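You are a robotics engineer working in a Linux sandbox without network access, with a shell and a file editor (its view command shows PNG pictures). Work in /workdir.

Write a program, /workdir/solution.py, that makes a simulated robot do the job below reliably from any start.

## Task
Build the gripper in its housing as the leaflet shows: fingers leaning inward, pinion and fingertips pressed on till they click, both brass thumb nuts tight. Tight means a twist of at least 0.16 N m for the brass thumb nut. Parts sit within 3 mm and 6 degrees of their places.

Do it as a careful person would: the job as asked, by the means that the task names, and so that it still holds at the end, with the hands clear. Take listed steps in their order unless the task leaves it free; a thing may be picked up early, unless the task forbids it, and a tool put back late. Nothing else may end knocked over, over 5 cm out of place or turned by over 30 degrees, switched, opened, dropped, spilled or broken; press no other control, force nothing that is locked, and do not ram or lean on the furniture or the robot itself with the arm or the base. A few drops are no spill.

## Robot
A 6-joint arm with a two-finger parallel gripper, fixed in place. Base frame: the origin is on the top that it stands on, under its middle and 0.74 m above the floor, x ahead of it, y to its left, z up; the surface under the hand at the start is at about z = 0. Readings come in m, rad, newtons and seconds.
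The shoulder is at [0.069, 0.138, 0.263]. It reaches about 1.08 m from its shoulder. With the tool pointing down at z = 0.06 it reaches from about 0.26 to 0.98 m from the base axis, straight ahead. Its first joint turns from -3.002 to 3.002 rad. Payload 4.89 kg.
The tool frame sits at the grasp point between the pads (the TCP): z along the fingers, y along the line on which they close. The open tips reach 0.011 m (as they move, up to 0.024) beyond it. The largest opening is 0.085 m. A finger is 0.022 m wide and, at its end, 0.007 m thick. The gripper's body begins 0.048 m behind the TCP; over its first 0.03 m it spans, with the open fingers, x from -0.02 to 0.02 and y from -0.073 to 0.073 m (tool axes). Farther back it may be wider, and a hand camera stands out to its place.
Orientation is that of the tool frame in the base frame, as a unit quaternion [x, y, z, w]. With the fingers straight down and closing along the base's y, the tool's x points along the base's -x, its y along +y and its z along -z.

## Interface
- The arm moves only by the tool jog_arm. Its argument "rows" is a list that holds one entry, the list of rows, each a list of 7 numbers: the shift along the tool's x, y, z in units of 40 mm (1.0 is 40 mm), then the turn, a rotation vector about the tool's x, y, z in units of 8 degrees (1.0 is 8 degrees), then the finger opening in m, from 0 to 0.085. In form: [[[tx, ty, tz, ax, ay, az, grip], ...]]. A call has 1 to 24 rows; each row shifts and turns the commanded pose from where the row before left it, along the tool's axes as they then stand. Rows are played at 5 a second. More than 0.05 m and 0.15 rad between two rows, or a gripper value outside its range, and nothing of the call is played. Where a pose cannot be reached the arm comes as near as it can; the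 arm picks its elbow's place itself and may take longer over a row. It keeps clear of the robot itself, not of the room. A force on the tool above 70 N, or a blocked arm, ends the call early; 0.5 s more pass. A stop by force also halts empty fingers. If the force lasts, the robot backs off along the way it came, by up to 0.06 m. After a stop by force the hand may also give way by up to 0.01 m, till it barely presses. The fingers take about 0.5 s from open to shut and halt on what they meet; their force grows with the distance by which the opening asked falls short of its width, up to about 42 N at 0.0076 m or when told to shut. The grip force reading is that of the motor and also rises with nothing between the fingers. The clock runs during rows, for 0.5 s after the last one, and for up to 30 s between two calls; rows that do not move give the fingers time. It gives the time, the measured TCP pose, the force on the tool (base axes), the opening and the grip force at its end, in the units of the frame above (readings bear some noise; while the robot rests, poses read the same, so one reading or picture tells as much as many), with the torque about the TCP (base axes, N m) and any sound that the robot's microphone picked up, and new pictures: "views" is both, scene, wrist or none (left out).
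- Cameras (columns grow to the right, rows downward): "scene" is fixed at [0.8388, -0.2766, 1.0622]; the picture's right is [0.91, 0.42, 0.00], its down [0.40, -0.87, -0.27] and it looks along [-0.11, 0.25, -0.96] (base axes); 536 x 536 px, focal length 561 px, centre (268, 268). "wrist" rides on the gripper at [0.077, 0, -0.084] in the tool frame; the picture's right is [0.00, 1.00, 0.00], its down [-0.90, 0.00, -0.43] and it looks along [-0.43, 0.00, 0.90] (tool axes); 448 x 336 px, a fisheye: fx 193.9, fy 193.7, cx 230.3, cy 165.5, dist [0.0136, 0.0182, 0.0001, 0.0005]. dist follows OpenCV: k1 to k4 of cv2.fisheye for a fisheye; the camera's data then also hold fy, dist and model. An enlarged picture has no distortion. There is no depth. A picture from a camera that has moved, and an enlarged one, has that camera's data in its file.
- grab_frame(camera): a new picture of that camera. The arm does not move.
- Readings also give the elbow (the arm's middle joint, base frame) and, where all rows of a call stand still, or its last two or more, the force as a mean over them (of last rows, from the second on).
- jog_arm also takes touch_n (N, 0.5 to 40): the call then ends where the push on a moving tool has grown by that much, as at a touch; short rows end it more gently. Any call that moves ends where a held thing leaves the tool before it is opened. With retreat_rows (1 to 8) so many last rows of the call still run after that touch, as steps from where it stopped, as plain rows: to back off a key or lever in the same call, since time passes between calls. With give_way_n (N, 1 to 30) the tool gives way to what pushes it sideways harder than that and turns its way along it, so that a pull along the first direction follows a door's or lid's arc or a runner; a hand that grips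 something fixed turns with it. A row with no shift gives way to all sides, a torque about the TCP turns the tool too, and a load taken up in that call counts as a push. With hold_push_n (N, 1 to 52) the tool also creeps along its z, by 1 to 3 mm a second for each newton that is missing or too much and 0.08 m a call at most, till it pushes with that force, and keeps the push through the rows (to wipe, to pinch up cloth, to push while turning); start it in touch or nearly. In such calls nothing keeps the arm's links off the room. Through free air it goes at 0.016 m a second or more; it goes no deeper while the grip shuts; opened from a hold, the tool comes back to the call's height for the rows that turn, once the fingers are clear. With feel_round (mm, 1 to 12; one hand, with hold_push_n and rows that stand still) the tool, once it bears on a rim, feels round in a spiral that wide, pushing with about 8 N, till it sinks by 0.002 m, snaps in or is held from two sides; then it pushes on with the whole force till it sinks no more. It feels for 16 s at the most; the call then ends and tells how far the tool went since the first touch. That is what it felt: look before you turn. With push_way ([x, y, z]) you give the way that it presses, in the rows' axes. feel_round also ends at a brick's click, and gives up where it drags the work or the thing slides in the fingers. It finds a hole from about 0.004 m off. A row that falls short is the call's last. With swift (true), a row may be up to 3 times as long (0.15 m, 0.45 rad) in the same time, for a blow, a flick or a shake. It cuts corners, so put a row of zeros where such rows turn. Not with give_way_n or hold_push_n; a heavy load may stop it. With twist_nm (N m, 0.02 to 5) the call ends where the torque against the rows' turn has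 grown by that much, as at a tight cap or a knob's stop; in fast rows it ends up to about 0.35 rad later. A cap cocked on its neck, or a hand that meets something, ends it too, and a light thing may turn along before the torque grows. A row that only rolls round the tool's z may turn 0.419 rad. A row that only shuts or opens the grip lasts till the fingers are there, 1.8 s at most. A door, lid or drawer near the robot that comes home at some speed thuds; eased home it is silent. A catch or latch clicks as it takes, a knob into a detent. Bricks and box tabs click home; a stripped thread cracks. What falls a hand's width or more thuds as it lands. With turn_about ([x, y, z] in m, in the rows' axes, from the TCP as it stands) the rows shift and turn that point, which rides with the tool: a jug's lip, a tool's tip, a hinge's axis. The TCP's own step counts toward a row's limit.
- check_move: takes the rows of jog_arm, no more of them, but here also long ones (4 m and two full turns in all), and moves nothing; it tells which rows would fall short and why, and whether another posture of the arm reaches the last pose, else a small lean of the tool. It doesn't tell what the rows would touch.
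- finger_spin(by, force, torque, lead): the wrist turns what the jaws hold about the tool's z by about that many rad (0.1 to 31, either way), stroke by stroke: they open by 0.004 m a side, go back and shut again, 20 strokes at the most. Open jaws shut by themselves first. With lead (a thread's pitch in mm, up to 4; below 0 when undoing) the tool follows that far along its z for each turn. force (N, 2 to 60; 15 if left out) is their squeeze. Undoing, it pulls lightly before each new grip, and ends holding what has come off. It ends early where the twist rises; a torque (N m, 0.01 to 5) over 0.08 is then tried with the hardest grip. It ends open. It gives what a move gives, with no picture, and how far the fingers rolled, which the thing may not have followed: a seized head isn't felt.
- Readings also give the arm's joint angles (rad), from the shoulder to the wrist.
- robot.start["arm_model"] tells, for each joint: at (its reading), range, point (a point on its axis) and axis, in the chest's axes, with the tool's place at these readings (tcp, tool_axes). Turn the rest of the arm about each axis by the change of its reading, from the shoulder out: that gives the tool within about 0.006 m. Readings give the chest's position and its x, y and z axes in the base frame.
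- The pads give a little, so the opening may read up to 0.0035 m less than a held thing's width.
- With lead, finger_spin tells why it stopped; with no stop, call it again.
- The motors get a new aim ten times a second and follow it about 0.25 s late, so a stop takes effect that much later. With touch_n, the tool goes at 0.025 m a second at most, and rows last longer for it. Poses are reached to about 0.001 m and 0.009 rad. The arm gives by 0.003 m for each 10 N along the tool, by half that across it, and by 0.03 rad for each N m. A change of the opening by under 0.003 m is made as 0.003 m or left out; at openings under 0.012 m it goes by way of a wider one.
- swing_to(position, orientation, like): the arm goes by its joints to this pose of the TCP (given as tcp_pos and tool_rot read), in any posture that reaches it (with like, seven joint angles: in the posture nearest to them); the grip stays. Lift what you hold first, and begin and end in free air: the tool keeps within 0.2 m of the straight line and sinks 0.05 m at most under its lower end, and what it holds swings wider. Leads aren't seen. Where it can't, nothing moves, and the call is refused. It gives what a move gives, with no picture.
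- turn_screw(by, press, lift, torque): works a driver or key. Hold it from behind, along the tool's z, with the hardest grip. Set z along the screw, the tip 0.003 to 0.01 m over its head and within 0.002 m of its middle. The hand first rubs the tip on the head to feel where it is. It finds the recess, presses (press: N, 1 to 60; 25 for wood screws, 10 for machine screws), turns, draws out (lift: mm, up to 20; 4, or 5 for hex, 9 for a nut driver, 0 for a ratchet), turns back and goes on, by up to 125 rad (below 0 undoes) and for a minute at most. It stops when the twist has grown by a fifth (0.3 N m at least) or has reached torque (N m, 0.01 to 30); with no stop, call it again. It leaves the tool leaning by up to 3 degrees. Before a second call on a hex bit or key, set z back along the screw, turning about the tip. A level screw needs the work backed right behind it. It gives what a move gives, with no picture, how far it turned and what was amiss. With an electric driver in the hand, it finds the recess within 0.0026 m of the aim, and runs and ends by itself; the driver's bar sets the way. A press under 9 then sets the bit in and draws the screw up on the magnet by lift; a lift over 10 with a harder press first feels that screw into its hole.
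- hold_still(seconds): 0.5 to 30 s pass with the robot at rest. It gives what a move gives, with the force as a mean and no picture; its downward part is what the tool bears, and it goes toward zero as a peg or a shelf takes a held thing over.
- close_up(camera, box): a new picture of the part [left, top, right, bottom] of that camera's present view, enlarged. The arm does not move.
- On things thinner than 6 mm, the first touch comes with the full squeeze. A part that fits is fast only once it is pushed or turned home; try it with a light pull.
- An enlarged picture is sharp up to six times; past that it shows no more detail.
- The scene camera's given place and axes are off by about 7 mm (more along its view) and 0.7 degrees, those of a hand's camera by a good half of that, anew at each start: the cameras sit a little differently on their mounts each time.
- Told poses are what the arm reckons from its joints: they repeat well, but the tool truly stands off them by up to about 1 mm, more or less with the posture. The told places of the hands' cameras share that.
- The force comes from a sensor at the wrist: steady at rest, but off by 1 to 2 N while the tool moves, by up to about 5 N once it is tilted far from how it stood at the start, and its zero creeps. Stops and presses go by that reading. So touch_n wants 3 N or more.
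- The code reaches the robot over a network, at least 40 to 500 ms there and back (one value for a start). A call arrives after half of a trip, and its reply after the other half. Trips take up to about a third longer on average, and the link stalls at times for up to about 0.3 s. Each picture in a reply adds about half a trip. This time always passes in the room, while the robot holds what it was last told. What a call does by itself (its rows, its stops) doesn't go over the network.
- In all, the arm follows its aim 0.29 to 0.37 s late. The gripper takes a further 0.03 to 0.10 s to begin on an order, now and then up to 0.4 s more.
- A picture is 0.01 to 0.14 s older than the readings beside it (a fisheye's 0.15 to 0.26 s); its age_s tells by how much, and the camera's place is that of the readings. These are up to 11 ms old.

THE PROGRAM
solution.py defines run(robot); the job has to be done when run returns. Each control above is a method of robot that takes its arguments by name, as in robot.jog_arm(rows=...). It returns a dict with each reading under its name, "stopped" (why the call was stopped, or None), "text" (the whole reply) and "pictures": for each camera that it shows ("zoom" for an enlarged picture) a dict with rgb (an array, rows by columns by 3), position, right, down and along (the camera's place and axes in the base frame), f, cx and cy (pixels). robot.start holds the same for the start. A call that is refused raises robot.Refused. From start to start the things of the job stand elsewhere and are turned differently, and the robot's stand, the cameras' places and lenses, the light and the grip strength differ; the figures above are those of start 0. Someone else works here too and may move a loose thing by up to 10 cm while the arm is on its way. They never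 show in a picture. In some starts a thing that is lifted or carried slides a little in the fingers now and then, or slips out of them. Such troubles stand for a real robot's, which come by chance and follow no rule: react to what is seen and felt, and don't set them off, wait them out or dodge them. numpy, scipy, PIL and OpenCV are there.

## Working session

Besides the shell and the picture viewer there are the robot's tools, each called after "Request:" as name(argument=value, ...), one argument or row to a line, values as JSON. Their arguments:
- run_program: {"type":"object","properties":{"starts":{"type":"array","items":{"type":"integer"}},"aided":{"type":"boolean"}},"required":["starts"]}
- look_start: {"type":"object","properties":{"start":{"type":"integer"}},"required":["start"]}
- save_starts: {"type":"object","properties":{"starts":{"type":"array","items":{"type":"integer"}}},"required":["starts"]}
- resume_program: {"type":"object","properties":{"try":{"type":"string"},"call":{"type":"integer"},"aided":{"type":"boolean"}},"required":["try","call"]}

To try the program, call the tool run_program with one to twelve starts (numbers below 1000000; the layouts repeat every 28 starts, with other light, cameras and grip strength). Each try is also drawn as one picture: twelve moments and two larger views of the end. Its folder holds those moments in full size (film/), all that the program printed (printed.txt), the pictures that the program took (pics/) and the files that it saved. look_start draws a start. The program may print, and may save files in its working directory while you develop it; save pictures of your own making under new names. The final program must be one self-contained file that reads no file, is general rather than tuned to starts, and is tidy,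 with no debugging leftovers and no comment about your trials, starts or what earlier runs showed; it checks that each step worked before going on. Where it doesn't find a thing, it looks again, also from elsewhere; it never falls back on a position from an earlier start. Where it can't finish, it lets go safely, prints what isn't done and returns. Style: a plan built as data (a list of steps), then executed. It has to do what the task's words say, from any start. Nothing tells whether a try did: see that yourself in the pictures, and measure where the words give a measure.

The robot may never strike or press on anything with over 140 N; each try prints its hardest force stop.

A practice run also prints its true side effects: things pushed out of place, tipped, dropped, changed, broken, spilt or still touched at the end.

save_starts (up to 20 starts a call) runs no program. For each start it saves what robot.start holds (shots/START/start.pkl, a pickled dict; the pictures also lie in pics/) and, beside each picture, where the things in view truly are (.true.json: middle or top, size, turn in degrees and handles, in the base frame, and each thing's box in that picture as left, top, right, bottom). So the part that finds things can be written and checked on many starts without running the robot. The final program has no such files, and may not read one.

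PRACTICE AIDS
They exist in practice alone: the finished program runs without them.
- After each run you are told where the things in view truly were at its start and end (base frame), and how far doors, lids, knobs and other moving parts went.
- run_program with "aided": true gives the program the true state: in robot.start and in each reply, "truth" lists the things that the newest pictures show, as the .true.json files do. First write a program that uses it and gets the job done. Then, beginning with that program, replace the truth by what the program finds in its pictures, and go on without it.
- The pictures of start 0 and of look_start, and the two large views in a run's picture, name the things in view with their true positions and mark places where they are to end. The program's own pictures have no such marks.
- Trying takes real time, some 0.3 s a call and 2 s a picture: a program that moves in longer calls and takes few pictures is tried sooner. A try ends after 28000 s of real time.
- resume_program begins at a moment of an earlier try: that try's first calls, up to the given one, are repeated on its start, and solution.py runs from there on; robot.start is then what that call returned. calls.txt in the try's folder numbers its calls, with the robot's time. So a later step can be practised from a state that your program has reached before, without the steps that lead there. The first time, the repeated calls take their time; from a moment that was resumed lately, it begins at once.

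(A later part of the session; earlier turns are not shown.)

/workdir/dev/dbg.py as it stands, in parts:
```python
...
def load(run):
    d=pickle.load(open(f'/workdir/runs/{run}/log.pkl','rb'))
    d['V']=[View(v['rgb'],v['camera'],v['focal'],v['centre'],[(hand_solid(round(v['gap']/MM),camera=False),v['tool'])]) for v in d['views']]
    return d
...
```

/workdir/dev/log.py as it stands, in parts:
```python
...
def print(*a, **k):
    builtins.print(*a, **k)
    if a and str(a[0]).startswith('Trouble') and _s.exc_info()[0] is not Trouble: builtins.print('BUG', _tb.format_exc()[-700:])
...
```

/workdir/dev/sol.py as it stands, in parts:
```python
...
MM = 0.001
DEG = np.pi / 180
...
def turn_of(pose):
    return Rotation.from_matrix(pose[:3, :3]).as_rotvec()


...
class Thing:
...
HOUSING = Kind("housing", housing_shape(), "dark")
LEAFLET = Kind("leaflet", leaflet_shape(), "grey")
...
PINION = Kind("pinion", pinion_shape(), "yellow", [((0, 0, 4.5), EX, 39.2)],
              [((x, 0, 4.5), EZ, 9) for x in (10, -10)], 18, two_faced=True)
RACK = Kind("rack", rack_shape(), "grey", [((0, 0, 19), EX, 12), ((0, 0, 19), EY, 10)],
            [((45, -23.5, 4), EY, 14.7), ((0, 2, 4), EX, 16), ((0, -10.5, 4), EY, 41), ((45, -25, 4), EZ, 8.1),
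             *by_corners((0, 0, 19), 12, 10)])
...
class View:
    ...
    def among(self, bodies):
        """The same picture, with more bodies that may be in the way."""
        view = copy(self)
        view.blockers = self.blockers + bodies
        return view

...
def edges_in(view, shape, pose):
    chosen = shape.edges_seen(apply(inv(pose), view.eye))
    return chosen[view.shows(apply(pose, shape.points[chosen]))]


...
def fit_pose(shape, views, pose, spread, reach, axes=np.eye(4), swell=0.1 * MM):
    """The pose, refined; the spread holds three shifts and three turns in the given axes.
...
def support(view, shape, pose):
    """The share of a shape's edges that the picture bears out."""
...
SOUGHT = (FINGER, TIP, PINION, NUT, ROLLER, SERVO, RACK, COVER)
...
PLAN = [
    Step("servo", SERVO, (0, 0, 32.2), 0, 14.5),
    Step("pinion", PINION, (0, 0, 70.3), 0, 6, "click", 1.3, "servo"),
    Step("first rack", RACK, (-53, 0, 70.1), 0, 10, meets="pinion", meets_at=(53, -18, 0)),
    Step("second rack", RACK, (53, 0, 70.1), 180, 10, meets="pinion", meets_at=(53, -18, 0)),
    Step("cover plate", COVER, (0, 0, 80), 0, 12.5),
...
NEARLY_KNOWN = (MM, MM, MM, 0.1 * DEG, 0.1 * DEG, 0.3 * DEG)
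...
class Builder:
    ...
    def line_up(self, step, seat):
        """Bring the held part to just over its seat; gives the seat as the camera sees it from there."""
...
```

```bash
cd /workdir/dev
cat > t36.py <<'EOF'
from dbg import *
import glob
def six(p): return np.r_[p[:3, 3] / MM, turn_of(p) / DEG]
K={k.name:k for k in (*SOUGHT,HOUSING,LEAFLET)}
def un(t): return Thing(K[t[0]],t[1],t[2])
S={s.name:s for s in PLAN}; out={}
for p in sorted(glob.glob('/workdir/runs/04[1236]*')):
    run=p.split('/')[-1]; d=load(run); H=d['H']; last=None; seenn={}
    for i,(v,m) in enumerate(zip(d['V'],d['views'])):
        if 'after' in m: last=m
        if m['tag'].startswith('housing_view<line_up') and S[m['step']].meets:
            step=S[m['step']]; c=pickle.loads(d['check'][m['step']]); done={k:un(t) for k,(s,t) in c['seats'].items()}
            seenn[step.name]=seenn.get(step.name,0)+1
            if seenn[step.name]%2 and step.kind is not RACK: continue
            other=done[step.meets]; held=Thing(step.kind,m['tool']@last['after'])
            vv=v.among([t.body for t in (*done.values(),held)])
            sh=fit_pose(HOUSING.shape,[vv],H,NEARLY_KNOWN,1.5*MM)@inv(H)
            w=v.among([t.body for t in (*done.values(),held) if t is not other]+[(HOUSING.shape,sh@H)])
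            p0=sh@other.pose
            sp=(0.5*MM,0.5*MM,0.1*MM,1e-5,1e-5,5*DEG) if other.kind is PINION else (2*MM,0.7*MM,0.1*MM,1e-5,1e-5,DEG)
            p1=fit_pose(other.kind.shape,[w],p0,sp,2*MM,H)
            out.setdefault(step.name,[]).append('%s pic %d %s q %.2f -> %.2f n %d'%(run,i,six(inv(p0)@p1)[[0,1,5]],support(w,other.kind.shape,p0),support(w,other.kind.shape,p1),len(edges_in(w,other.kind.shape,p1))))
for k,l in out.items():
    print(k); print('\n'.join('   '+x for x in l if '046' not in x or 'rack' not in k or int(x.split()[2])<112))
EOF
timeout 560 python t36.py > /tmp/o.txt; awk '/^[a-z]/{k=$0; print; next} k~/second rack/ || NR%2==0 {print}' /tmp/o.txt | cut -c1-100 | head -150
```

```text
pinion
   041_start63 pic 47 [-0.25 -0.28 -0.04] q 0.28 -> 0.29 n 108
   042_start69 pic 41 [-0.23 -0.19 -0.26] q 0.46 -> 0.57 n 112
   042_start71 pic 41 [-0.01 -0.01 -0.15] q 0.27 -> 0.24 n 77
   043_start72 pic 40 [-0.11  0.4   0.07] q 0.29 -> 0.32 n 102
   043_start75 pic 50 [ 0.01 -0.17  0.07] q 0.37 -> 0.30 n 92
   043_start77 pic 44 [-0.04 -0.28 -0.16] q 0.23 -> 0.32 n 67
first rack
   041_start63 pic 59 [ 0.05 -0.03 -0.12] q 0.76 -> 0.77 n 336
   042_start68 pic 58 [0.06 0.03 0.04] q 0.62 -> 0.62 n 585
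   042_start69 pic 53 [0.33 0.07 0.13] q 0.37 -> 0.54 n 588
   042_start70 pic 56 [ 0.06  0.02 -0.04] q 0.71 -> 0.73 n 330
   042_start71 pic 61 [-0.03 -0.05 -0.16] q 0.70 -> 0.71 n 339
   043_start72 pic 59 [ 0.02 -0.13  0.01] q 0.75 -> 0.77 n 333
   043_start74 pic 61 [-0.11  0.08  0.14] q 0.54 -> 0.59 n 602
   043_start75 pic 65 [0.08 0.22 0.05] q 0.65 -> 0.73 n 343
   043_start76 pic 52 [-0.04  0.01 -0.  ] q 0.72 -> 0.73 n 320
   043_start77 pic 57 [-0.07  0.06 -0.13] q 0.77 -> 0.83 n 334
   046_start72 pic 55 [ 0.01  0.03 -0.06] q 0.82 -> 0.82 n 345
   046_start72 pic 59 [-0.01  0.02 -0.07] q 0.80 -> 0.80 n 330
   046_start72 pic 66 [ 0.35  0.21 -2.23] q 0.06 -> 0.11 n 362
   046_start72 pic 70 [-0.    0.02 -1.06] q 0.16 -> 0.20 n 363
   046_start72 pic 75 [ 0.96 -0.15 -3.  ] q 0.12 -> 0.78 n 339
   046_start72 pic 79 [1.01 0.12 6.1 ] q 0.08 -> 0.76 n 369
   046_start72 pic 83 [1.36 0.52 4.81] q 0.20 -> 0.73 n 357
   046_start72 pic 87 [0.49 0.1  4.82] q 0.05 -> 0.37 n 377
   046_start72 pic 94 [0.77 0.06 6.44] q 0.08 -> 0.74 n 341
   046_start72 pic 98 [-0.07 -0.22  0.2 ] q 0.15 -> 0.16 n 330
second rack
   041_start63 pic 77 [-0.04  0.17  0.11] q 0.67 -> 0.73 n 244
   041_start63 pic 79 [-0.07  0.15  0.02] q 0.67 -> 0.72 n 324
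   041_start63 pic 95 [-0.04  0.65  0.35] q 0.27 -> 0.68 n 239
   041_start63 pic 97 [-0.03  0.7   0.55] q 0.29 -> 0.68 n 316
   041_start63 pic 111 [0.   0.62 0.41] q 0.32 -> 0.60 n 238
   041_start63 pic 113 [0.02 0.72 0.72] q 0.30 -> 0.69 n 312
   042_start68 pic 68 [-0.02 -0.01  0.05] q 0.76 -> 0.77 n 228
   042_start68 pic 70 [-0.04 -0.02  0.02] q 0.71 -> 0.72 n 311
   042_start69 pic 70 [-0.09  0.13 -0.41] q 0.55 -> 0.60 n 257
   042_start69 pic 72 [-0.11  0.07 -0.31] q 0.54 -> 0.61 n 324
   042_start70 pic 68 [0.06 0.16 0.07] q 0.75 -> 0.77 n 471
   042_start70 pic 70 [0.09 0.15 0.08] q 0.71 -> 0.72 n 475
   042_start71 pic 72 [-0.01 -0.02 -0.22] q 0.73 -> 0.71 n 233
   042_start71 pic 74 [-0.01 -0.04 -0.12] q 0.67 -> 0.68 n 323
   043_start72 pic 69 [ 0.12 -0.1   0.15] q 0.68 -> 0.72 n 455
   043_start72 pic 71 [ 0.11 -0.11  0.14] q 0.63 -> 0.65 n 484
   043_start72 pic 81 [ 0.12 -0.11  0.13] q 0.71 -> 0.73 n 445
   043_start72 pic 83 [ 0.13 -0.12  0.13] q 0.63 -> 0.64 n 480
   043_start72 pic 85 [-0.02 -0.79  1.23] q 0.25 -> 0.75 n 434
   043_start72 pic 87 [-0.03 -0.8   1.23] q 0.26 -> 0.70 n 470
   043_start74 pic 71 [0.11 0.08 0.03] q 0.75 -> 0.78 n 431
   043_start74 pic 73 [0.09 0.07 0.04] q 0.66 -> 0.68 n 459
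   043_start75 pic 78 [-0.14 -0.    3.18] q 0.12 -> 0.16 n 238
   043_start75 pic 80 [-0.41  0.08  3.59] q 0.09 -> 0.23 n 335
   043_start75 pic 83 [-0.23 -0.12  2.29] q 0.13 -> 0.22 n 216
   043_start75 pic 85 [-0.25  0.16  4.09] q 0.08 -> 0.18 n 323
   043_start75 pic 95 [ 0.17 -0.16  1.59] q 0.13 -> 0.16 n 227
   043_start75 pic 97 [-0.03 -0.28  0.93] q 0.16 -> 0.20 n 302
   043_start75 pic 99 [ 0.08 -0.07  0.52] q 0.16 -> 0.16 n 219
   043_start75 pic 101 [ 0.04 -0.28  0.87] q 0.18 -> 0.19 n 290
   043_start75 pic 110 [-0.83  1.02 -0.62] q 0.14 -> 0.59 n 234
   043_start75 pic 112 [-0.15 -0.1  -2.61] q 0.09 -> 0.16 n 304
   043_start75 pic 114 [-0.67  0.89 -0.49] q 0.11 -> 0.62 n 198
   043_start75 pic 116 [-0.36  0.14  4.11] q 0.08 -> 0.24 n 308
   043_start75 pic 126 [-0.06 -0.01  3.83] q 0.12 -> 0.18 n 230
   043_start75 pic 128 [-0.   -0.35  0.33] q 0.14 -> 0.16 n 300
   043_start76 pic 63 [0.06 0.08 0.1 ] q 0.75 -> 0.77 n 454
   043_start76 pic 65 [0.06 0.07 0.16] q 0.65 -> 0.64 n 504
   043_start76 pic 82 [-0.29  0.03  0.72] q 0.54 -> 0.76 n 448
   043_start76 pic 84 [-0.31  0.05  0.71] q 0.50 -> 0.71 n 492
   043_start76 pic 99 [-0.3   0.04  0.71] q 0.55 -> 0.76 n 450
   043_start76 pic 101 [-0.3   0.07  0.72] q 0.51 -> 0.69 n 490
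   043_start77 pic 67 [-0.01  0.03  0.02] q 0.66 -> 0.67 n 481
   043_start77 pic 69 [-0.01  0.03  0.07] q 0.59 -> 0.59 n 493
   046_start72 pic 109 [-0.07 -0.24 -0.53] q 0.10 -> 0.18 n 462
   046_start72 pic 111 [-0.03 -0.3  -0.62] q 0.11 -> 0.18 n 487
first finger
   042_start68 pic 125 [-0.39 -0.07  0.26] q 0.42 -> 0.60 n 189
   042_start70 pic 133 [-0.41 -0.29  0.27] q 0.32 -> 0.51 n 168
   043_start74 pic 143 [-0.24 -0.07  0.17] q 0.50 -> 0.50 n 175
   043_start76 pic 176 [-0.09  0.   -0.42] q 0.48 -> 0.54 n 166
second finger
   042_start68 pic 137 [-0.14  0.   -0.09] q 0.66 -> 0.67 n 159
   042_start70 pic 156 [-0.05  0.    0.09] q 0.78 -> 0.79 n 189
   043_start74 pic 156 [-0.03 -0.07  0.1 ] q 0.78 -> 0.76 n 190
   043_start76 pic 188 [-0.1   0.01  0.11] q 0.62 -> 0.66 n 159
first fingertip
   042_start68 pic 160 [-0.13 -0.02  0.05] q 0.85 -> 0.89 n 157
   042_start70 pic 174 [-0.14 -0.03  0.04] q 0.93 -> 0.92 n 156
   043_start74 pic 180 [-0.61 -0.03 -0.04] q 0.68 -> 0.82 n 157
   043_start76 pic 213 [-0.17  0.04 -0.18] q 0.93 -> 0.94 n 160
second fingertip
   042_start68 pic 178 [ 0.81 -0.02  0.01] q 0.58 -> 0.92 n 71
   042_start70 pic 193 [ 1.62 -0.   -0.04] q 0.70 -> 0.69 n 68
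   043_start74 pic 200 [ 1.53 -0.11 -0.01] q 0.72 -> 0.65 n 62
   043_start76 pic 232 [ 1.13 -0.01 -0.01] q 0.73 -> 0.78 n 63
```

```bash
cd /workdir && wc -l src/*.py && cat src/80_work.py
```

```text
    91 src/00_head.py
   222 src/10_shapes.py
   117 src/20_kinds.py
   428 src/30_vision.py
    98 src/40_body.py
    89 src/50_arm.py
   142 src/60_room.py
   232 src/65_grips.py
   267 src/70_bench.py
    32 src/75_plan.py
   366 src/80_work.py
    28 src/90_run.py
  2112 total
# ---------------------------------------------------------------- handling the parts

SQUEEZE = 8 * MM    # the opening asked falls short of the width by this much
PITCH = 1 * MM      # of the studs' thread
TIGHT = 0.25        # N m, well over the least that counts as tight

# How far a pose may be off in a fit: three shifts and three turns.
NEARLY_KNOWN = (MM, MM, MM, 0.1 * DEG, 0.1 * DEG, 0.3 * DEG)
ABOUT_TO_TAKE = (3 * MM, 3 * MM, 0.5 * MM, 1e-5, 1e-5, 5 * DEG)
HELD = (0.5 * MM, 0.2 * MM, 0.5 * MM, 0.03 * DEG, 0.05 * DEG, 0.2 * DEG)
SLID = (0.5 * MM, 0.2 * MM, 3 * MM, 0.03 * DEG, 3 * DEG, 0.2 * DEG)
PUT_IN = (2 * MM, 2 * MM, 2 * MM, 0.1 * DEG, 0.1 * DEG, 2 * DEG)
ASKEW = (4 * MM, 4 * MM, 4 * MM, 5 * DEG, 5 * DEG, 5 * DEG)


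def pose_in_hand(view, shape, known, tool):
    """The pose of a held part: the known one, unless the picture speaks clearly for a slide, likeliest downward."""
    options = [(1, known), (1, fit_pose(shape, [view], known, HELD, MM, tool, MM))]
    downward = tool @ frame(turn=np.arctan2(-tool[2, 0], -tool[2, 2]) * EY)
    for x, z in product((0, -2.5 * MM, 2.5 * MM), np.arange(-2.5, 11, 2.5) * MM):
        pose = fit_pose(shape, [view], frame(downward[:3, :3] @ (x, 0, z)) @ known, SLID, 1.5 * MM, downward, MM)
        options.append(((0.55 if x else 0.65) - 6 * apart(pose, known)[0], pose))
    return max(options, key=lambda option: option[0] * support(view, shape, option[1]))[1]


class Hand:
    """Takes parts, carries them and sets them down."""

    def __init__(self, bench):
        self.bench, self.arm = bench, bench.arm
        self.grip = None

    @property
    def carried(self):
        """The held part, with its pose in the base frame."""
        return Thing(self.bench.held.kind, self.arm.tool @ self.bench.held.pose)

    def tool_for(self, pose):
        return pose @ inv(self.bench.held.pose)

    def is_holding(self):
        return -4 * MM < self.arm.gap - self.grip.width < 2.5 * MM

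    def fetch(self, thing, view, seat):
        """Take a part so that it can go on its seat, first moving it to a better place if need be."""
        bench, kind = self.bench, thing.kind
        for _ in range(7):
            grip, way = next_move(thing, seat, bench.room(but=thing))
            with bench.attempting(grip.tool_for(thing.pose)):
                self.take(thing, grip, view)
            if way is None:
                return
            with bench.attempting(self.tool_for(way.pose)):
                left = self.set_down(way)
            thing, view = bench.find(kind, left)
        raise Trouble(f"the {kind.name} does not come to lie handy")

    def take(self, thing, grip, top_view):
        bench, arm, kind = self.bench, self.arm, thing.kind
        arm.opening, self.grip = grip.wide, grip
        bench.travel(raised(grip.tool_for(thing.pose), HOVER))
        view = arm.wrist_view(thing.middle, kind.shape.radius + 0.012).among(bench.bodies(but=thing))
        poses = [fit_pose(kind.shape, views, thing.pose, ABOUT_TO_TAKE, reach * MM)
                 for views, reach in (([top_view, view], 1.5), ([view], 1.5), ([view], 3))]
        pose = max(poses, key=lambda pose: support(view, kind.shape, pose) + 0.15 * (pose is poses[0]))
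        if support(view, kind.shape, pose) < 0.35:
            raise Trouble(f"the {kind.name} is not where it was")
        if arm.move(grip.tool_for(pose), rest=1, touch_n=8):
            raise Trouble(f"the hand met something on its way to the {kind.name}")
        arm.set_fingers(max(0, grip.width - SQUEEZE))
        if not -2 * MM < arm.gap - grip.width < 1.5 * MM:
            raise Trouble(f"the fingers did not close on the {kind.name} as they should")
        bench.loose.remove(thing)
        bench.barred.clear()
        hold = grip.hold.copy()
        hold[[0, 2], 3] = (inv(arm.tool) @ pose)[[0, 2], 3]
        bench.held = Thing(kind, hold)
        if arm.move(*bench.room().way_up(arm.tool, arm.gap, bench.held), rest=1):
            raise Trouble(f"the {kind.name} did not come up")
        self.see_held()

    def see_held(self):
        """Learn from a picture how the part lies in the fingers, also if it has slid."""
        arm, held, shape = self.arm, self.bench.held, self.bench.held.kind.shape
        if not self.is_holding():
            raise Trouble(f"the {held.kind.name} has left the fingers")
        view = arm.wrist_view(self.carried.middle, shape.radius + 0.01).among(self.bench.fixed_bodies())
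        pose = pose_in_hand(view, shape, self.carried.pose, arm.tool)
        held.pose, held.support = inv(arm.tool) @ pose, support(view, shape, pose)
        if held.support < 0.3:
            raise Trouble(f"it is not clear how the {held.kind.name} lies in the fingers")

    def let_go(self, opening):
        """Open the fingers; gives the part as it was left."""
        thing = self.carried
        self.arm.set_fingers(opening)
        self.bench.held = None
        return thing

    def set_down(self, way):
        """Set the held part on the table; gives it as a loose part."""
        bench, arm, kind = self.bench, self.arm, self.bench.held.kind
        pose, thing = way.pose, way.outcome(kind)
        bench.travel(self.tool_for(raised(pose, CRUISE)))
        bench.notice(arm.wrist_view(thing.middle, 0.08).among([self.carried.body]), LIKELY)
        room = bench.room()
        if min(room.gap_to(*thing.body), room.gap_to(hand_solid(round(self.grip.wide / MM)), self.tool_for(pose))) < 0:
            raise Trouble(f"the spot for the {kind.name} is taken")
        bench.travel(self.tool_for(raised(pose, 0.025)))
        self.see_held()
        arm.move(self.tool_for(raised(pose, 8 * MM)), touch_n=5)
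        arm.move(self.tool_for(raised(pose, -4 * MM)), step=2 * MM, touch_n=3)
        if self.carried.middle[2] - Thing(kind, pose).middle[2] > 6 * MM:
            raise Trouble(f"something is in the way of the {kind.name}")
        self.let_go(self.grip.wide)
        bench.loose.append(thing)
        arm.rise(HOVER)
        return thing

    def put_aside(self):
        """Set the held part down on a free spot."""
        bench, kind, room = self.bench, self.bench.held.kind, self.bench.room()
        grip = replace(self.grip, hold=bench.held.pose)
        spots = free_spots(room, self.carried.middle * (1, 1, 0), kind.shape.radius)
        way = best_way_down(kind, grip)
        way = way and next(places_for(way, grip, spots, room), None)
        if way is None:
            raise Trouble(f"there is no place to set the {kind.name} down")
        with bench.attempting(self.tool_for(way.pose)):
            self.set_down(way)

    def recover(self):
        """After a mishap: get clear, and be rid of what is held, or look where it may have fallen."""
        bench, arm = self.bench, self.arm
        arm.follow([], rest=2)
        lost = bench.held and not self.is_holding() and self.carried
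        if lost:
            bench.fallen.add(lost.kind)
            bench.held = None
        if not bench.held and self.grip:
            arm.set_fingers(max(arm.opening, self.grip.loose))
        if arm.tool[2, 3] < bench.table + 0.2:
            arm.move(within_reach(raised(arm.tool, HOVER)), touch_n=15)
        if lost:
            bench.look_over(np.r_[lost.middle[:2], bench.table])
        elif bench.held:
            self.put_aside()

    def withdraw(self):
        """End with empty fingers, high over the work; what is still held is first lowered till it bears."""
        arm = self.arm
        with suppress(Trouble):
            if self.bench.held:
                arm.rise(self.bench.table - arm.tool[2, 3], touch_n=4)
                self.let_go(self.grip.wide)
            arm.move(within_reach(raised(arm.tool, max(0, 0.3 - arm.tool[2, 3]))))


class Builder:
    """Carries out the steps of the plan."""

    def __init__(self, bench):
        self.bench, self.arm, self.hand = bench, bench.arm, Hand(bench)
        self.done = {}          # for each step: where its part was meant to go, and the part
        self.misplaced = None   # a part that lies wrongly in the housing, and a picture of it

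    def carry_out(self, step):
        bench, hand = self.bench, self.hand
        place = bench.housing.pose @ frame(np.multiply(step.at, MM), step.yaw * DEG * EZ)
        found, self.misplaced = self.misplaced or bench.find(step.kind), None
        hand.fetch(*found, place)
        _, twin = best_seat(step.kind, hand.grip, place, bench.room()) or (0, None)
        if twin is None:
            raise Trouble(f"the hand has no room to put the {step.name} in")
        seat = self.leeway(step, place) @ twin
        self.arm.clicked = False
        seen = self.enter(step, seat)
        if step.fixing == "screw":
            fixed = self.screw(self.height_over(seen))
        else:
            fixed = step.fixing == "lay" or self.press(seen)
        thing = hand.let_go(max(self.arm.gap, hand.grip.loose))
        thing.pose = seat if step.fixing == "screw" else seat @ inv(seen) @ thing.pose
        self.confirm(step, thing, twin, fixed)

    def leeway(self, step, place):
        """The shift by which the part that this one has to meet lies off its own place."""
        if not step.meets:
            return np.eye(4)
        meant, other = self.done[step.meets]
        point = apply(place, np.multiply(step.meets_at, MM))
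        return frame((apply(other.pose @ inv(meant), point) - point) * (1, 1, 0))

    def housing_shift(self, view, thing):
        """How far the housing seems to be off its known pose in a picture that also shows this part."""
        housing = self.bench.housing.pose
        view = view.among([other.body for other in (*self.bench.fitted, thing)])
        return fit_pose(HOUSING.shape, [view], housing, NEARLY_KNOWN, 1.5 * MM) @ inv(housing)

    def housing_view(self):
        return self.arm.wrist_view(apply(self.bench.housing.pose, (0, 0, 0.07)), 0.085)

    def height_over(self, seat):
        return self.hand.carried.pose[2, 3] - seat[2, 3]

    def line_up(self, step, seat):
        """Bring the held part to just over its seat; gives the seat as the camera sees it from there."""
        bench, arm, hand, corners = self.bench, self.arm, self.hand, step.kind.shape.corners
        bench.travel(hand.tool_for(raised(seat, max(step.depth * MM, bench.table + RIM - seat[2, 3]) + 0.018)))
        for tries in range(5):
            hand.see_held()
            if tries < 2:
                seen = self.housing_shift(self.housing_view(), hand.carried) @ seat
            goal = raised(seen, (step.depth + 3) * MM)
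            off = apply(hand.carried.pose, corners) - apply(goal, corners)
            if tries and norm(off[:, :2], axis=1).max() < (0.35 + 0.1 * tries) * MM:
                break
            tool = part_way(arm.tool, hand.tool_for(goal), 0.7 if tries and abs(off).max() < 1.5 * MM else 1)
            above = raised(tool, max(4 * MM, off[:, 2].mean()))
            if arm.move(above, above, tool, rest=2, touch_n=5):
                raise Trouble(f"the {step.name} met something over its place")
        return seen

    def enter(self, step, seat):
        """Lower the held part till it rests in its place; push a tight fit on, and feel round on a rim."""
        arm, hand = self.arm, self.hand
        caught = (step.rests + min(2.5, (step.depth - step.rests) / 2)) * MM
        for width in (2, 3.5):
            seen = self.line_up(step, seat)
            arm.move(hand.tool_for(raised(seen, -4 * MM)), step=2 * MM, touch_n=4)
            pushes = [{}] * (step.fixing == "click") + [{"feel_round": width}]
            for push in pushes:
                if self.height_over(seen) > caught and not arm.clicked:
                    self.push(12, **push)
            if not hand.is_holding():
                raise Trouble(f"the {step.name} has left the fingers")
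            if self.height_over(seen) < caught + 0.8 * MM or arm.clicked:
                return seen
            arm.rise(0.012)
        raise Trouble(f"the {step.name} does not go in")

    def push(self, *forces, **feeling):
        """Push along the tool with these forces in turn, till something clicks; then ease off."""
        arm = self.arm
        for force in forces:
            if not arm.clicked:
                arm.follow([], rest=3, hold_push_n=force, **feeling)
        arm.follow([], rest=3, hold_push_n=2)

    def press(self, seat):
        """Push the held part till it clicks, and take back what the push has shifted it sideways."""
        arm = self.arm
        if not arm.clicked:
            self.push(10, 14, 18, 22, 25)
        off = (self.hand.carried.pose - seat)[:3, 3] * (1, 1, 0)
        if arm.clicked and norm(off) > 0.8 * MM:
            arm.move(frame(-off) @ arm.tool, rest=2, touch_n=8)
        return arm.clicked

    def press_from_above(self, thing):
        """Push on top of a part with shut fingers till it clicks."""
        arm, shape = self.arm, thing.kind.shape
        top = apply(thing.pose, shape.corners[:, 2].max() * EZ)
        tool = rolled(top + finger_reach(0) * EZ, -EZ, roll_of(arm.tool))
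        arm.opening = 0
        self.bench.travel(raised(tool, 0.02))
        arm.move(raised(tool, -4 * MM), step=3 * MM, touch_n=4)
        self.push(15, 25, 35)
        return arm.clicked

    def screw(self, height):
        """Turn the nut between the fingers down its stud, by about this height; tells whether it came tight."""
        arm = self.arm
        level = arm.tool[2, 3]
        lowest = level - max(height, 0) - 1.5 * MM
        while level > lowest + 0.1 * MM:
            by = min(31, 2 * np.pi * (level - lowest) / PITCH)
            reply = arm.call("finger_spin", by=by, force=20, torque=TIGHT, lead=PITCH / MM)
            arm.aim, arm.opening = arm.tool, arm.gap
            if reply["stopped"]:
                return "twist" in reply["stopped"]
            level -= max(reply["fingers rolled"], 1) / (2 * np.pi) * PITCH
            if abs(level - arm.tool[2, 3]) > 0.7 * MM:
                arm.rise(level - arm.tool[2, 3], rest=1)
        return False

    def regrip(self, thing):
        """Bring the open fingers round a part in the housing again, as they held it before."""
        bench, arm, grip = self.bench, self.arm, self.hand.grip
        arm.opening = grip.loose
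        bench.travel(raised(grip.tool_for(thing.pose), 0.025))
        if arm.move(grip.tool_for(thing.pose), rest=1, touch_n=8):
            raise Trouble(f"the hand met something on its way back to the {thing.kind.name}")

    def screw_on(self, thing, place):
        """Go back to a nut that is on its stud, and turn it further."""
        self.regrip(thing)
        return self.screw(thing.pose[2, 3] - place[2, 3])

    def shift(self, thing, place):
        """Go back to a part that is in but off to one side, and slide it to its place."""
        arm, grip = self.arm, self.hand.grip
        self.regrip(thing)
        arm.set_fingers(grip.width - SQUEEZE)
        arm.move(grip.tool_for(raised(place, (thing.pose - place)[2, 3])), rest=2, touch_n=10)
        arm.set_fingers(grip.loose)
        thing.pose = arm.tool @ grip.hold

    def measure(self, thing):
        """Draw back from a part in the housing and look at it from two sides; gives the picture from above."""
        bench, arm, shape = self.bench, self.arm, thing.kind.shape
        arm.rise(0.03, rest=2)
        bench.loose.append(thing)
        views = []
        for from_above in (False, True):
            if from_above:
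                bench.face(apply(thing.pose, shape.skin[::8]), 0.17, but=thing)
            shift = self.housing_shift(self.housing_view(), thing)
            view = arm.wrist_view(thing.middle, shape.radius + 0.01)
            views.append(view.moved(inv(shift)).among(bench.fixed_bodies()))
        bench.loose.remove(thing)

        def borne_out(pose):
            return np.mean([support(view, shape, pose) for view in views])

        poses = [fit_pose(shape, views, raised(thing.pose, up * MM), PUT_IN, 1.5 * MM) for up in (0, 3)]
        if max(map(borne_out, poses)) < 0.45:
            poses += [fit_pose(shape, views, raised(thing.pose, up * MM), ASKEW, 5 * MM) for up in (0, 5, 10)]
        thing.pose = max(poses, key=borne_out)
        thing.support = borne_out(thing.pose)
        return views[-1]

    def confirm(self, step, thing, place, fixed):
        """Check that the part sits in its place and is fixed, and see to what lacks; else have it taken out."""
        bench, pressed = self.bench, False
        for remedies_left in (3, 2, 1, 0):
            view = self.measure(thing)
            if thing.support < 0.3 and not self.arm.clicked:
                bench.fallen.add(step.kind)
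                raise Trouble(f"the {step.name} is not to be seen in the housing")
            off = inv(place) @ thing.pose
            aside, turned = norm(off[:2, 3]), tilt_of(off) if step.kind.fold > 2 else norm(turn_of(off))
            in_line = aside < (1.8 if remedies_left > 1 else 2.7) * MM and turned < 4 * DEG
            if fixed and (in_line and off[2, 3] < 2 * MM or self.arm.clicked and not remedies_left):
                bench.fitted.append(thing)
                self.done[step.name] = place, thing
                return
            bench.loose.append(thing)
            astray = aside > 5 * MM or turned > 8 * DEG or off[2, 3] > (step.rests + 2) * MM
            if not remedies_left or astray and not self.arm.clicked or pressed:
                break
            with suppress(Trouble):
                if not in_line:
                    self.shift(thing, place)
                elif step.fixing == "screw":
                    fixed = self.screw_on(thing, place)
                elif step.fixing == "click":
                    fixed = self.press_from_above(thing)
                    pressed = not fixed and off[2, 3] < 0.7 * step.rests * MM
            bench.loose.remove(thing)
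        if not astray:
            thing.suppose_facing(-EZ)
        self.misplaced = thing, view
        raise Trouble(f"the {step.name} does not sit right")
```

```bash
cd /workdir && cat src/75_plan.py src/90_run.py && cat dev/log.py
```

```text
# ---------------------------------------------------------------- the plan

@dataclass
class Step:
    """One part to put in. Places are in millimetres and degrees, in the housing's frame."""

    name: str
    kind: Kind
    at: tuple
    yaw: float
    depth: float                    # how high over its place it can first meet something
    fixing: str = "lay"             # lay, click or screw
    rests: float = 0                # how high over its place it rests until it is fixed
    meets: str = None               # the earlier step whose part it has to line up with
    meets_at: tuple = (0, 0, 0)     # and where, in its own frame


PLAN = [
    Step("servo", SERVO, (0, 0, 32.2), 0, 14.5),
    Step("pinion", PINION, (0, 0, 70.3), 0, 6, "click", 1.3, "servo"),
    Step("first rack", RACK, (-53, 0, 70.1), 0, 10, meets="pinion", meets_at=(53, -18, 0)),
    Step("second rack", RACK, (53, 0, 70.1), 180, 10, meets="pinion", meets_at=(53, -18, 0)),
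    Step("cover plate", COVER, (0, 0, 80), 0, 12.5),
    Step("first thumb nut", NUT, (0, 46, 85), 0, 7.7, "screw", 5.7),
    Step("second thumb nut", NUT, (0, -46, 85), 0, 7.7, "screw", 5.7),
    Step("first finger", FINGER, (-53, 0, 78.1), 0, 24.5, meets="first rack"),
    Step("second finger", FINGER, (53, 0, 78.1), 180, 24.5, meets="second rack"),
    Step("first fingertip", TIP, (-43, 0, 134), 0, 8.5, "click", 3.2, "first finger"),
    Step("second fingertip", TIP, (43, 0, 134), 0, 8.5, "click", 3.2, "second finger"),
]


# ---------------------------------------------------------------- the job

MISHAPS = (Trouble, ValueError, IndexError, cv2.error)    # the others come of pictures with nothing to go by


def persist(action, recover, attempts):
    """Do something, recovering from trouble between the attempts; the last trouble is passed on."""
    for attempts_left in reversed(range(attempts)):
        try:
            return action()
        except MISHAPS as trouble:
            print(f"Trouble: {trouble}.")
            recover()
            if not attempts_left:
                raise


def run(robot):
    bench = Bench(Arm(robot))
    builder = Builder(bench)
    try:
        persist(bench.get_to_know, lambda: None, 2)
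        for step in PLAN:
            persist(lambda: builder.carry_out(step), lambda: persist(builder.hand.recover, lambda: None, 3), 6)
            print(f"The {step.name} is in.")
    except MISHAPS:
        print("Not done:", ", ".join(step.name for step in PLAN if step.name not in builder.done))
    builder.hand.withdraw()


# ---- dev logging
import pickle, time, base64
np.set_printoptions(precision=2, suppress=True, linewidth=170)
LOG, CHECK, TAG = [], {}, ['']
ALLK = {k.name: k for k in (*SOUGHT, HOUSING, LEAFLET)}
class Counted:
    def __init__(self, robot, n=0):
        self.r, self.n, self.start, self.Refused, self.t = robot, n, robot.start, robot.Refused, 0
    def __getattr__(self, name):
        def f(**k):
            self.n += 1
            r = getattr(self.r, name)(**k)
            self.t = r.get('time_s', self.t); self.last = r
            if name not in ('jog_arm', 'close_up', 'grab_frame') or r['stopped'] or r.get('heard') or 'hold_push_n' in k or VERBOSE[0]:
                extra = {a: b for a, b in r.items() if a not in ('stopped', 'text', 'pictures', 'time_s', 'tcp_pos', 'tool_rot', 'force', 'torque', 'finger_gap', 'grasp_force', 'joint angles', 'elbow', 'chest position', 'chest axes', 'truth') and not a.startswith(('joints allow', 'stopped in'))}
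                if name != 'close_up': print(f'   #{self.n} {name}', {a: b for a, b in k.items() if a != 'rows'}, '|', str(r['stopped']).split('; the commanded')[0], '|', extra, 'z %.1f' % (r['tcp_pos'][2] * 1000), 'F', r['force'], 'gap %.1f' % (r['finger_gap'] * 1000))
            return r
        return f
VERBOSE = [False]
import builtins, sys as _s, traceback as _tb
def print(*a, **k):
    builtins.print(*a, **k)
    if a and str(a[0]).startswith('Trouble') and _s.exc_info()[0] is not Trouble: builtins.print('BUG', _tb.format_exc()[-700:])
_wv = Arm.wrist_view
def _logged(self, point, radius):
    import sys
    v = _wv(self, point, radius)
    f = sys._getframe(1); tag = f.f_code.co_name + '<' + f.f_back.f_code.co_name.replace('g', '', f.f_back.f_code.co_name == 'g')
    LOG.append(dict(rgb=v.rgb, camera=v.camera, focal=v.focal, centre=v.centre + 0.5, tool=self.tool, gap=self.gap, t=self.robot.t, n=self.robot.n, tag=tag, step=TAG[0]))
    return v
Arm.wrist_view = _logged
def six(p): return np.r_[p[:3, 3] / MM, turn_of(p) / DEG]
def pack(t): return t and (t.kind.name, t.pose, t.support)
def unpack(t): return t and Thing(ALLK[t[0]], t[1], t[2])
def checkpoint(w, name):
    b, a = w.bench, w.arm
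    CHECK[name] = pickle.dumps(dict(n=a.robot.n, housing=pack(b.housing), leaflet=pack(b.leaflet), held=pack(b.held), loose=[pack(t) for t in b.loose],
        seats={k: (s, pack(t)) for k, (s, t) in w.done.items()}, fallen=[k.name for k in b.fallen], grip=w.hand.grip and vars(w.hand.grip),
        arm={k: v for k, v in vars(a).items() if k not in ('robot', 'lens')}, lens={**a.lens, 'rgb': np.zeros((336, 448, 0))}))
    print(f'== {name} call {a.robot.n} t {a.robot.t} cpu {time.process_time():.0f}')
def restore(robot, blob):
    c = pickle.loads(base64.b64decode(blob))
    a = Arm.__new__(Arm); vars(a).update(c['arm']); a.robot = Counted(robot, c['n']); a.lens = c['lens']
    b = Bench(a); w = Builder(b)
    b.housing, b.leaflet, b.held, b.loose = unpack(c['housing']), unpack(c['leaflet']), unpack(c['held']), [unpack(t) for t in c['loose']]
    w.done = {k: (s, unpack(t)) for k, (s, t) in c['seats'].items()}; b.fitted = [t for _, t in w.done.values()]
    b.fallen = {ALLK[k] for k in c['fallen']}; w.hand.grip = c['grip'] and Grip(**c['grip'])
    return w
def dump(**k):
    pickle.dump(dict(views=LOG, check=CHECK, **k), open('log.pkl', 'wb'))
def after(cls, name):
    def deco(f):
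        orig = getattr(cls, name)
        def g(self, *a, **k):
            pre = self.bench.held.pose if name == 'see_held' else None
            r = orig(self, *a, **k)
            try: f(self, r, *a[:f.__code__.co_argcount - 2 - (name == 'see_held')], **({'pre': pre} if name == 'see_held' else {}))
            except Exception as e: print('HOOK', name, repr(e))
            return r
        setattr(cls, name, g)
    return deco
@after(Hand, 'see_held')
def _(self, r, pre):
    h = self.bench.held; LOG[-1].update(kind=h.kind.name, before=pre, after=h.pose)
    if apart(h.pose,pre)[0]>0.8*MM or apart(h.pose,pre)[1]>DEG: print('   SLID', np.r_[(h.pose - pre)[:3, 3] / MM, turn_of(h.pose @ inv(pre)) / DEG], 'q %.2f gap %.1f' % (h.support, self.arm.gap / MM), 'pic', len(LOG) - 1)
@after(Hand, 'take')
def _(self, r, thing, grip, view):
    h = self.bench.held; pass
    print('   took w%.0f tilt %.0f' % (grip.width / MM, tilt_of(self.arm.tool) / DEG), np.r_[(h.pose - grip.hold)[:3, 3] / MM, turn_of(h.pose @ inv(grip.hold)) / DEG], 'q %.2f gap %.1f' % (h.support, self.arm.gap / MM), 'pic', len(LOG) - 1)
@after(Builder, 'line_up')
def _(self, seen, step, seat): print('   lined', six(inv(seen) @ self.hand.carried.pose), 'seen', six(inv(seat) @ seen)[:3], 'pic', len(LOG) - 1)
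@after(Builder, 'enter')
def _(self, seen, step, seat): self.seat = inv(self.leeway(step, self.bench.housing.pose @ frame(np.multiply(step.at, MM), step.yaw * DEG * EZ))) @ seat; print('   entered', six(inv(seen) @ self.hand.carried.pose))
@after(Builder, 'press')
def _(self, r, seen): print('   pressed', r, six(inv(seen) @ self.hand.carried.pose)[:3])
@after(Builder, 'screw')
def _(self, r, seen): print('   screwed', r, '%.1f' % (seen / MM))
@after(Builder, 'measure')
def _(self, r, t): LOG[-1].update(found=pack(t)); print('   measured', six(inv(self.seat) @ t.pose), 'q %.2f' % t.support, 'pic', len(LOG) - 1)
@after(Bench, 'inspect')
def _(self, r, guess):
    t = r[0]; LOG[-1].update(found=pack(t))
    print('   inspect', guess.kind.name, 'q %.2f' % guess.support, '->', t and '%.2f %s up %.2f' % (t.support, (t.middle / MM).round(), t.pose[2, 2]), 'pic', len(LOG) - 1)
def show_loose(b):
    print('loose:', '; '.join('%s %.2f (%.0f %.0f)' % (t.kind.name[-5:], t.support, *t.middle[:2] / MM) for t in b.loose if t.kind is not ROLLER))
@after(Bench, 'calibrate')
def _(self, r): print('housing', six(self.housing.pose), 'mount', six(self.arm.mount_error))
_co = Builder.carry_out
def _carry(self, step):
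    if step.name in self.done: return
    if len(self.done) >= globals().get('UPTO', 99): return
    TAG[0] = step.name
    if not CHECK: show_loose(self.bench)
    if step.name not in CHECK: checkpoint(self, step.name)
    return _co(self, step)
Builder.carry_out = _carry
_run, _B = run, Builder
def run(robot):
    import sys, io, traceback
    g = globals(); keep = []; out, buf = sys.stdout, io.StringIO(); sys.stdout = buf
    try:
        if 'BLOB' in g:
            w = restore(robot, BLOB); keep.append(w); w.bench.get_to_know = lambda: None
            if 'SLIPPED' in g:
                kind = PLAN[len(w.done)].kind; w.arm.robot.n = SLIPPED; w.arm.note(robot.start); w.arm.aim = w.arm.tool
                w.bench.loose.remove(max((t for t in w.bench.loose if t.kind is kind), key=lambda t: t.support))
                w.bench.held = Thing(kind, frame()); w.hand.grip = Grip(frame(), 0.03, 0.04, 0); w.hand.recover()
            g['Arm'], g['Bench'], g['Builder'] = (lambda r: w.arm), (lambda a: w.bench), (lambda b: w)
            _run(robot)
        else:
            g['Builder'] = lambda b: keep.append(_B(b)) or keep[0]
            _run(Counted(robot))
    except Exception: print('CRASH', traceback.format_exc()[-900:])
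    finally:
        sys.stdout = out; open('full.txt', 'w').write(buf.getvalue())
        print('\n'.join(l for l in buf.getvalue().split('\n') if not l.startswith(('   ', '==', 'The ', 'loose', 'housing')) or 'SLID' in l)[-1200:], 'done', len(keep[0].done))
        b = keep[0].bench
        dump(H=b.housing and b.housing.pose, L=b.leaflet and b.leaflet.pose, E=b.arm.mount_error)
@after(Bench, 'study')
def _(self, r, kind, point):
    t = r[0]; LOG[-1].update(study=(kind.name, point), found=pack(t), fitted=[pack(t) for t in self.fitted], loose=[pack(x) for x in self.loose if x is not t])
    print('   study', kind.name, (point / MM).round(), '->', t and '%.2f %s up %s' % (t.support, (t.middle / MM).round(), t.pose[2, :3]), 'pic', len(LOG) - 1, 'cpu %.0f' % time.process_time())
_fo = Arm.follow
def _follow(self, poses, rest=0, **g):
    r = _fo(self, poses, rest, **g)
    if poses and (not r or r == 'it fell short'):
        d, a = apart(poses[-1], self.tool)
        if d > 3 * MM or a > 1.5 * DEG: print('   OFF', r, '%.1f mm %.1f deg' % (d / MM, a / DEG), len(poses), rest, g, 'at', self.tool[:3, 3], 'call', self.robot.n)
    return r
Arm.follow = _follow
_wu = Room.way_up
def _way_up(self, *a):
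    r = _wu(self, *a)
    if r[1:]: print('   DRAWN OUT %.0f' % (apart(r[0], r[1])[0] / MM))
    return r
Room.way_up = _way_up
```

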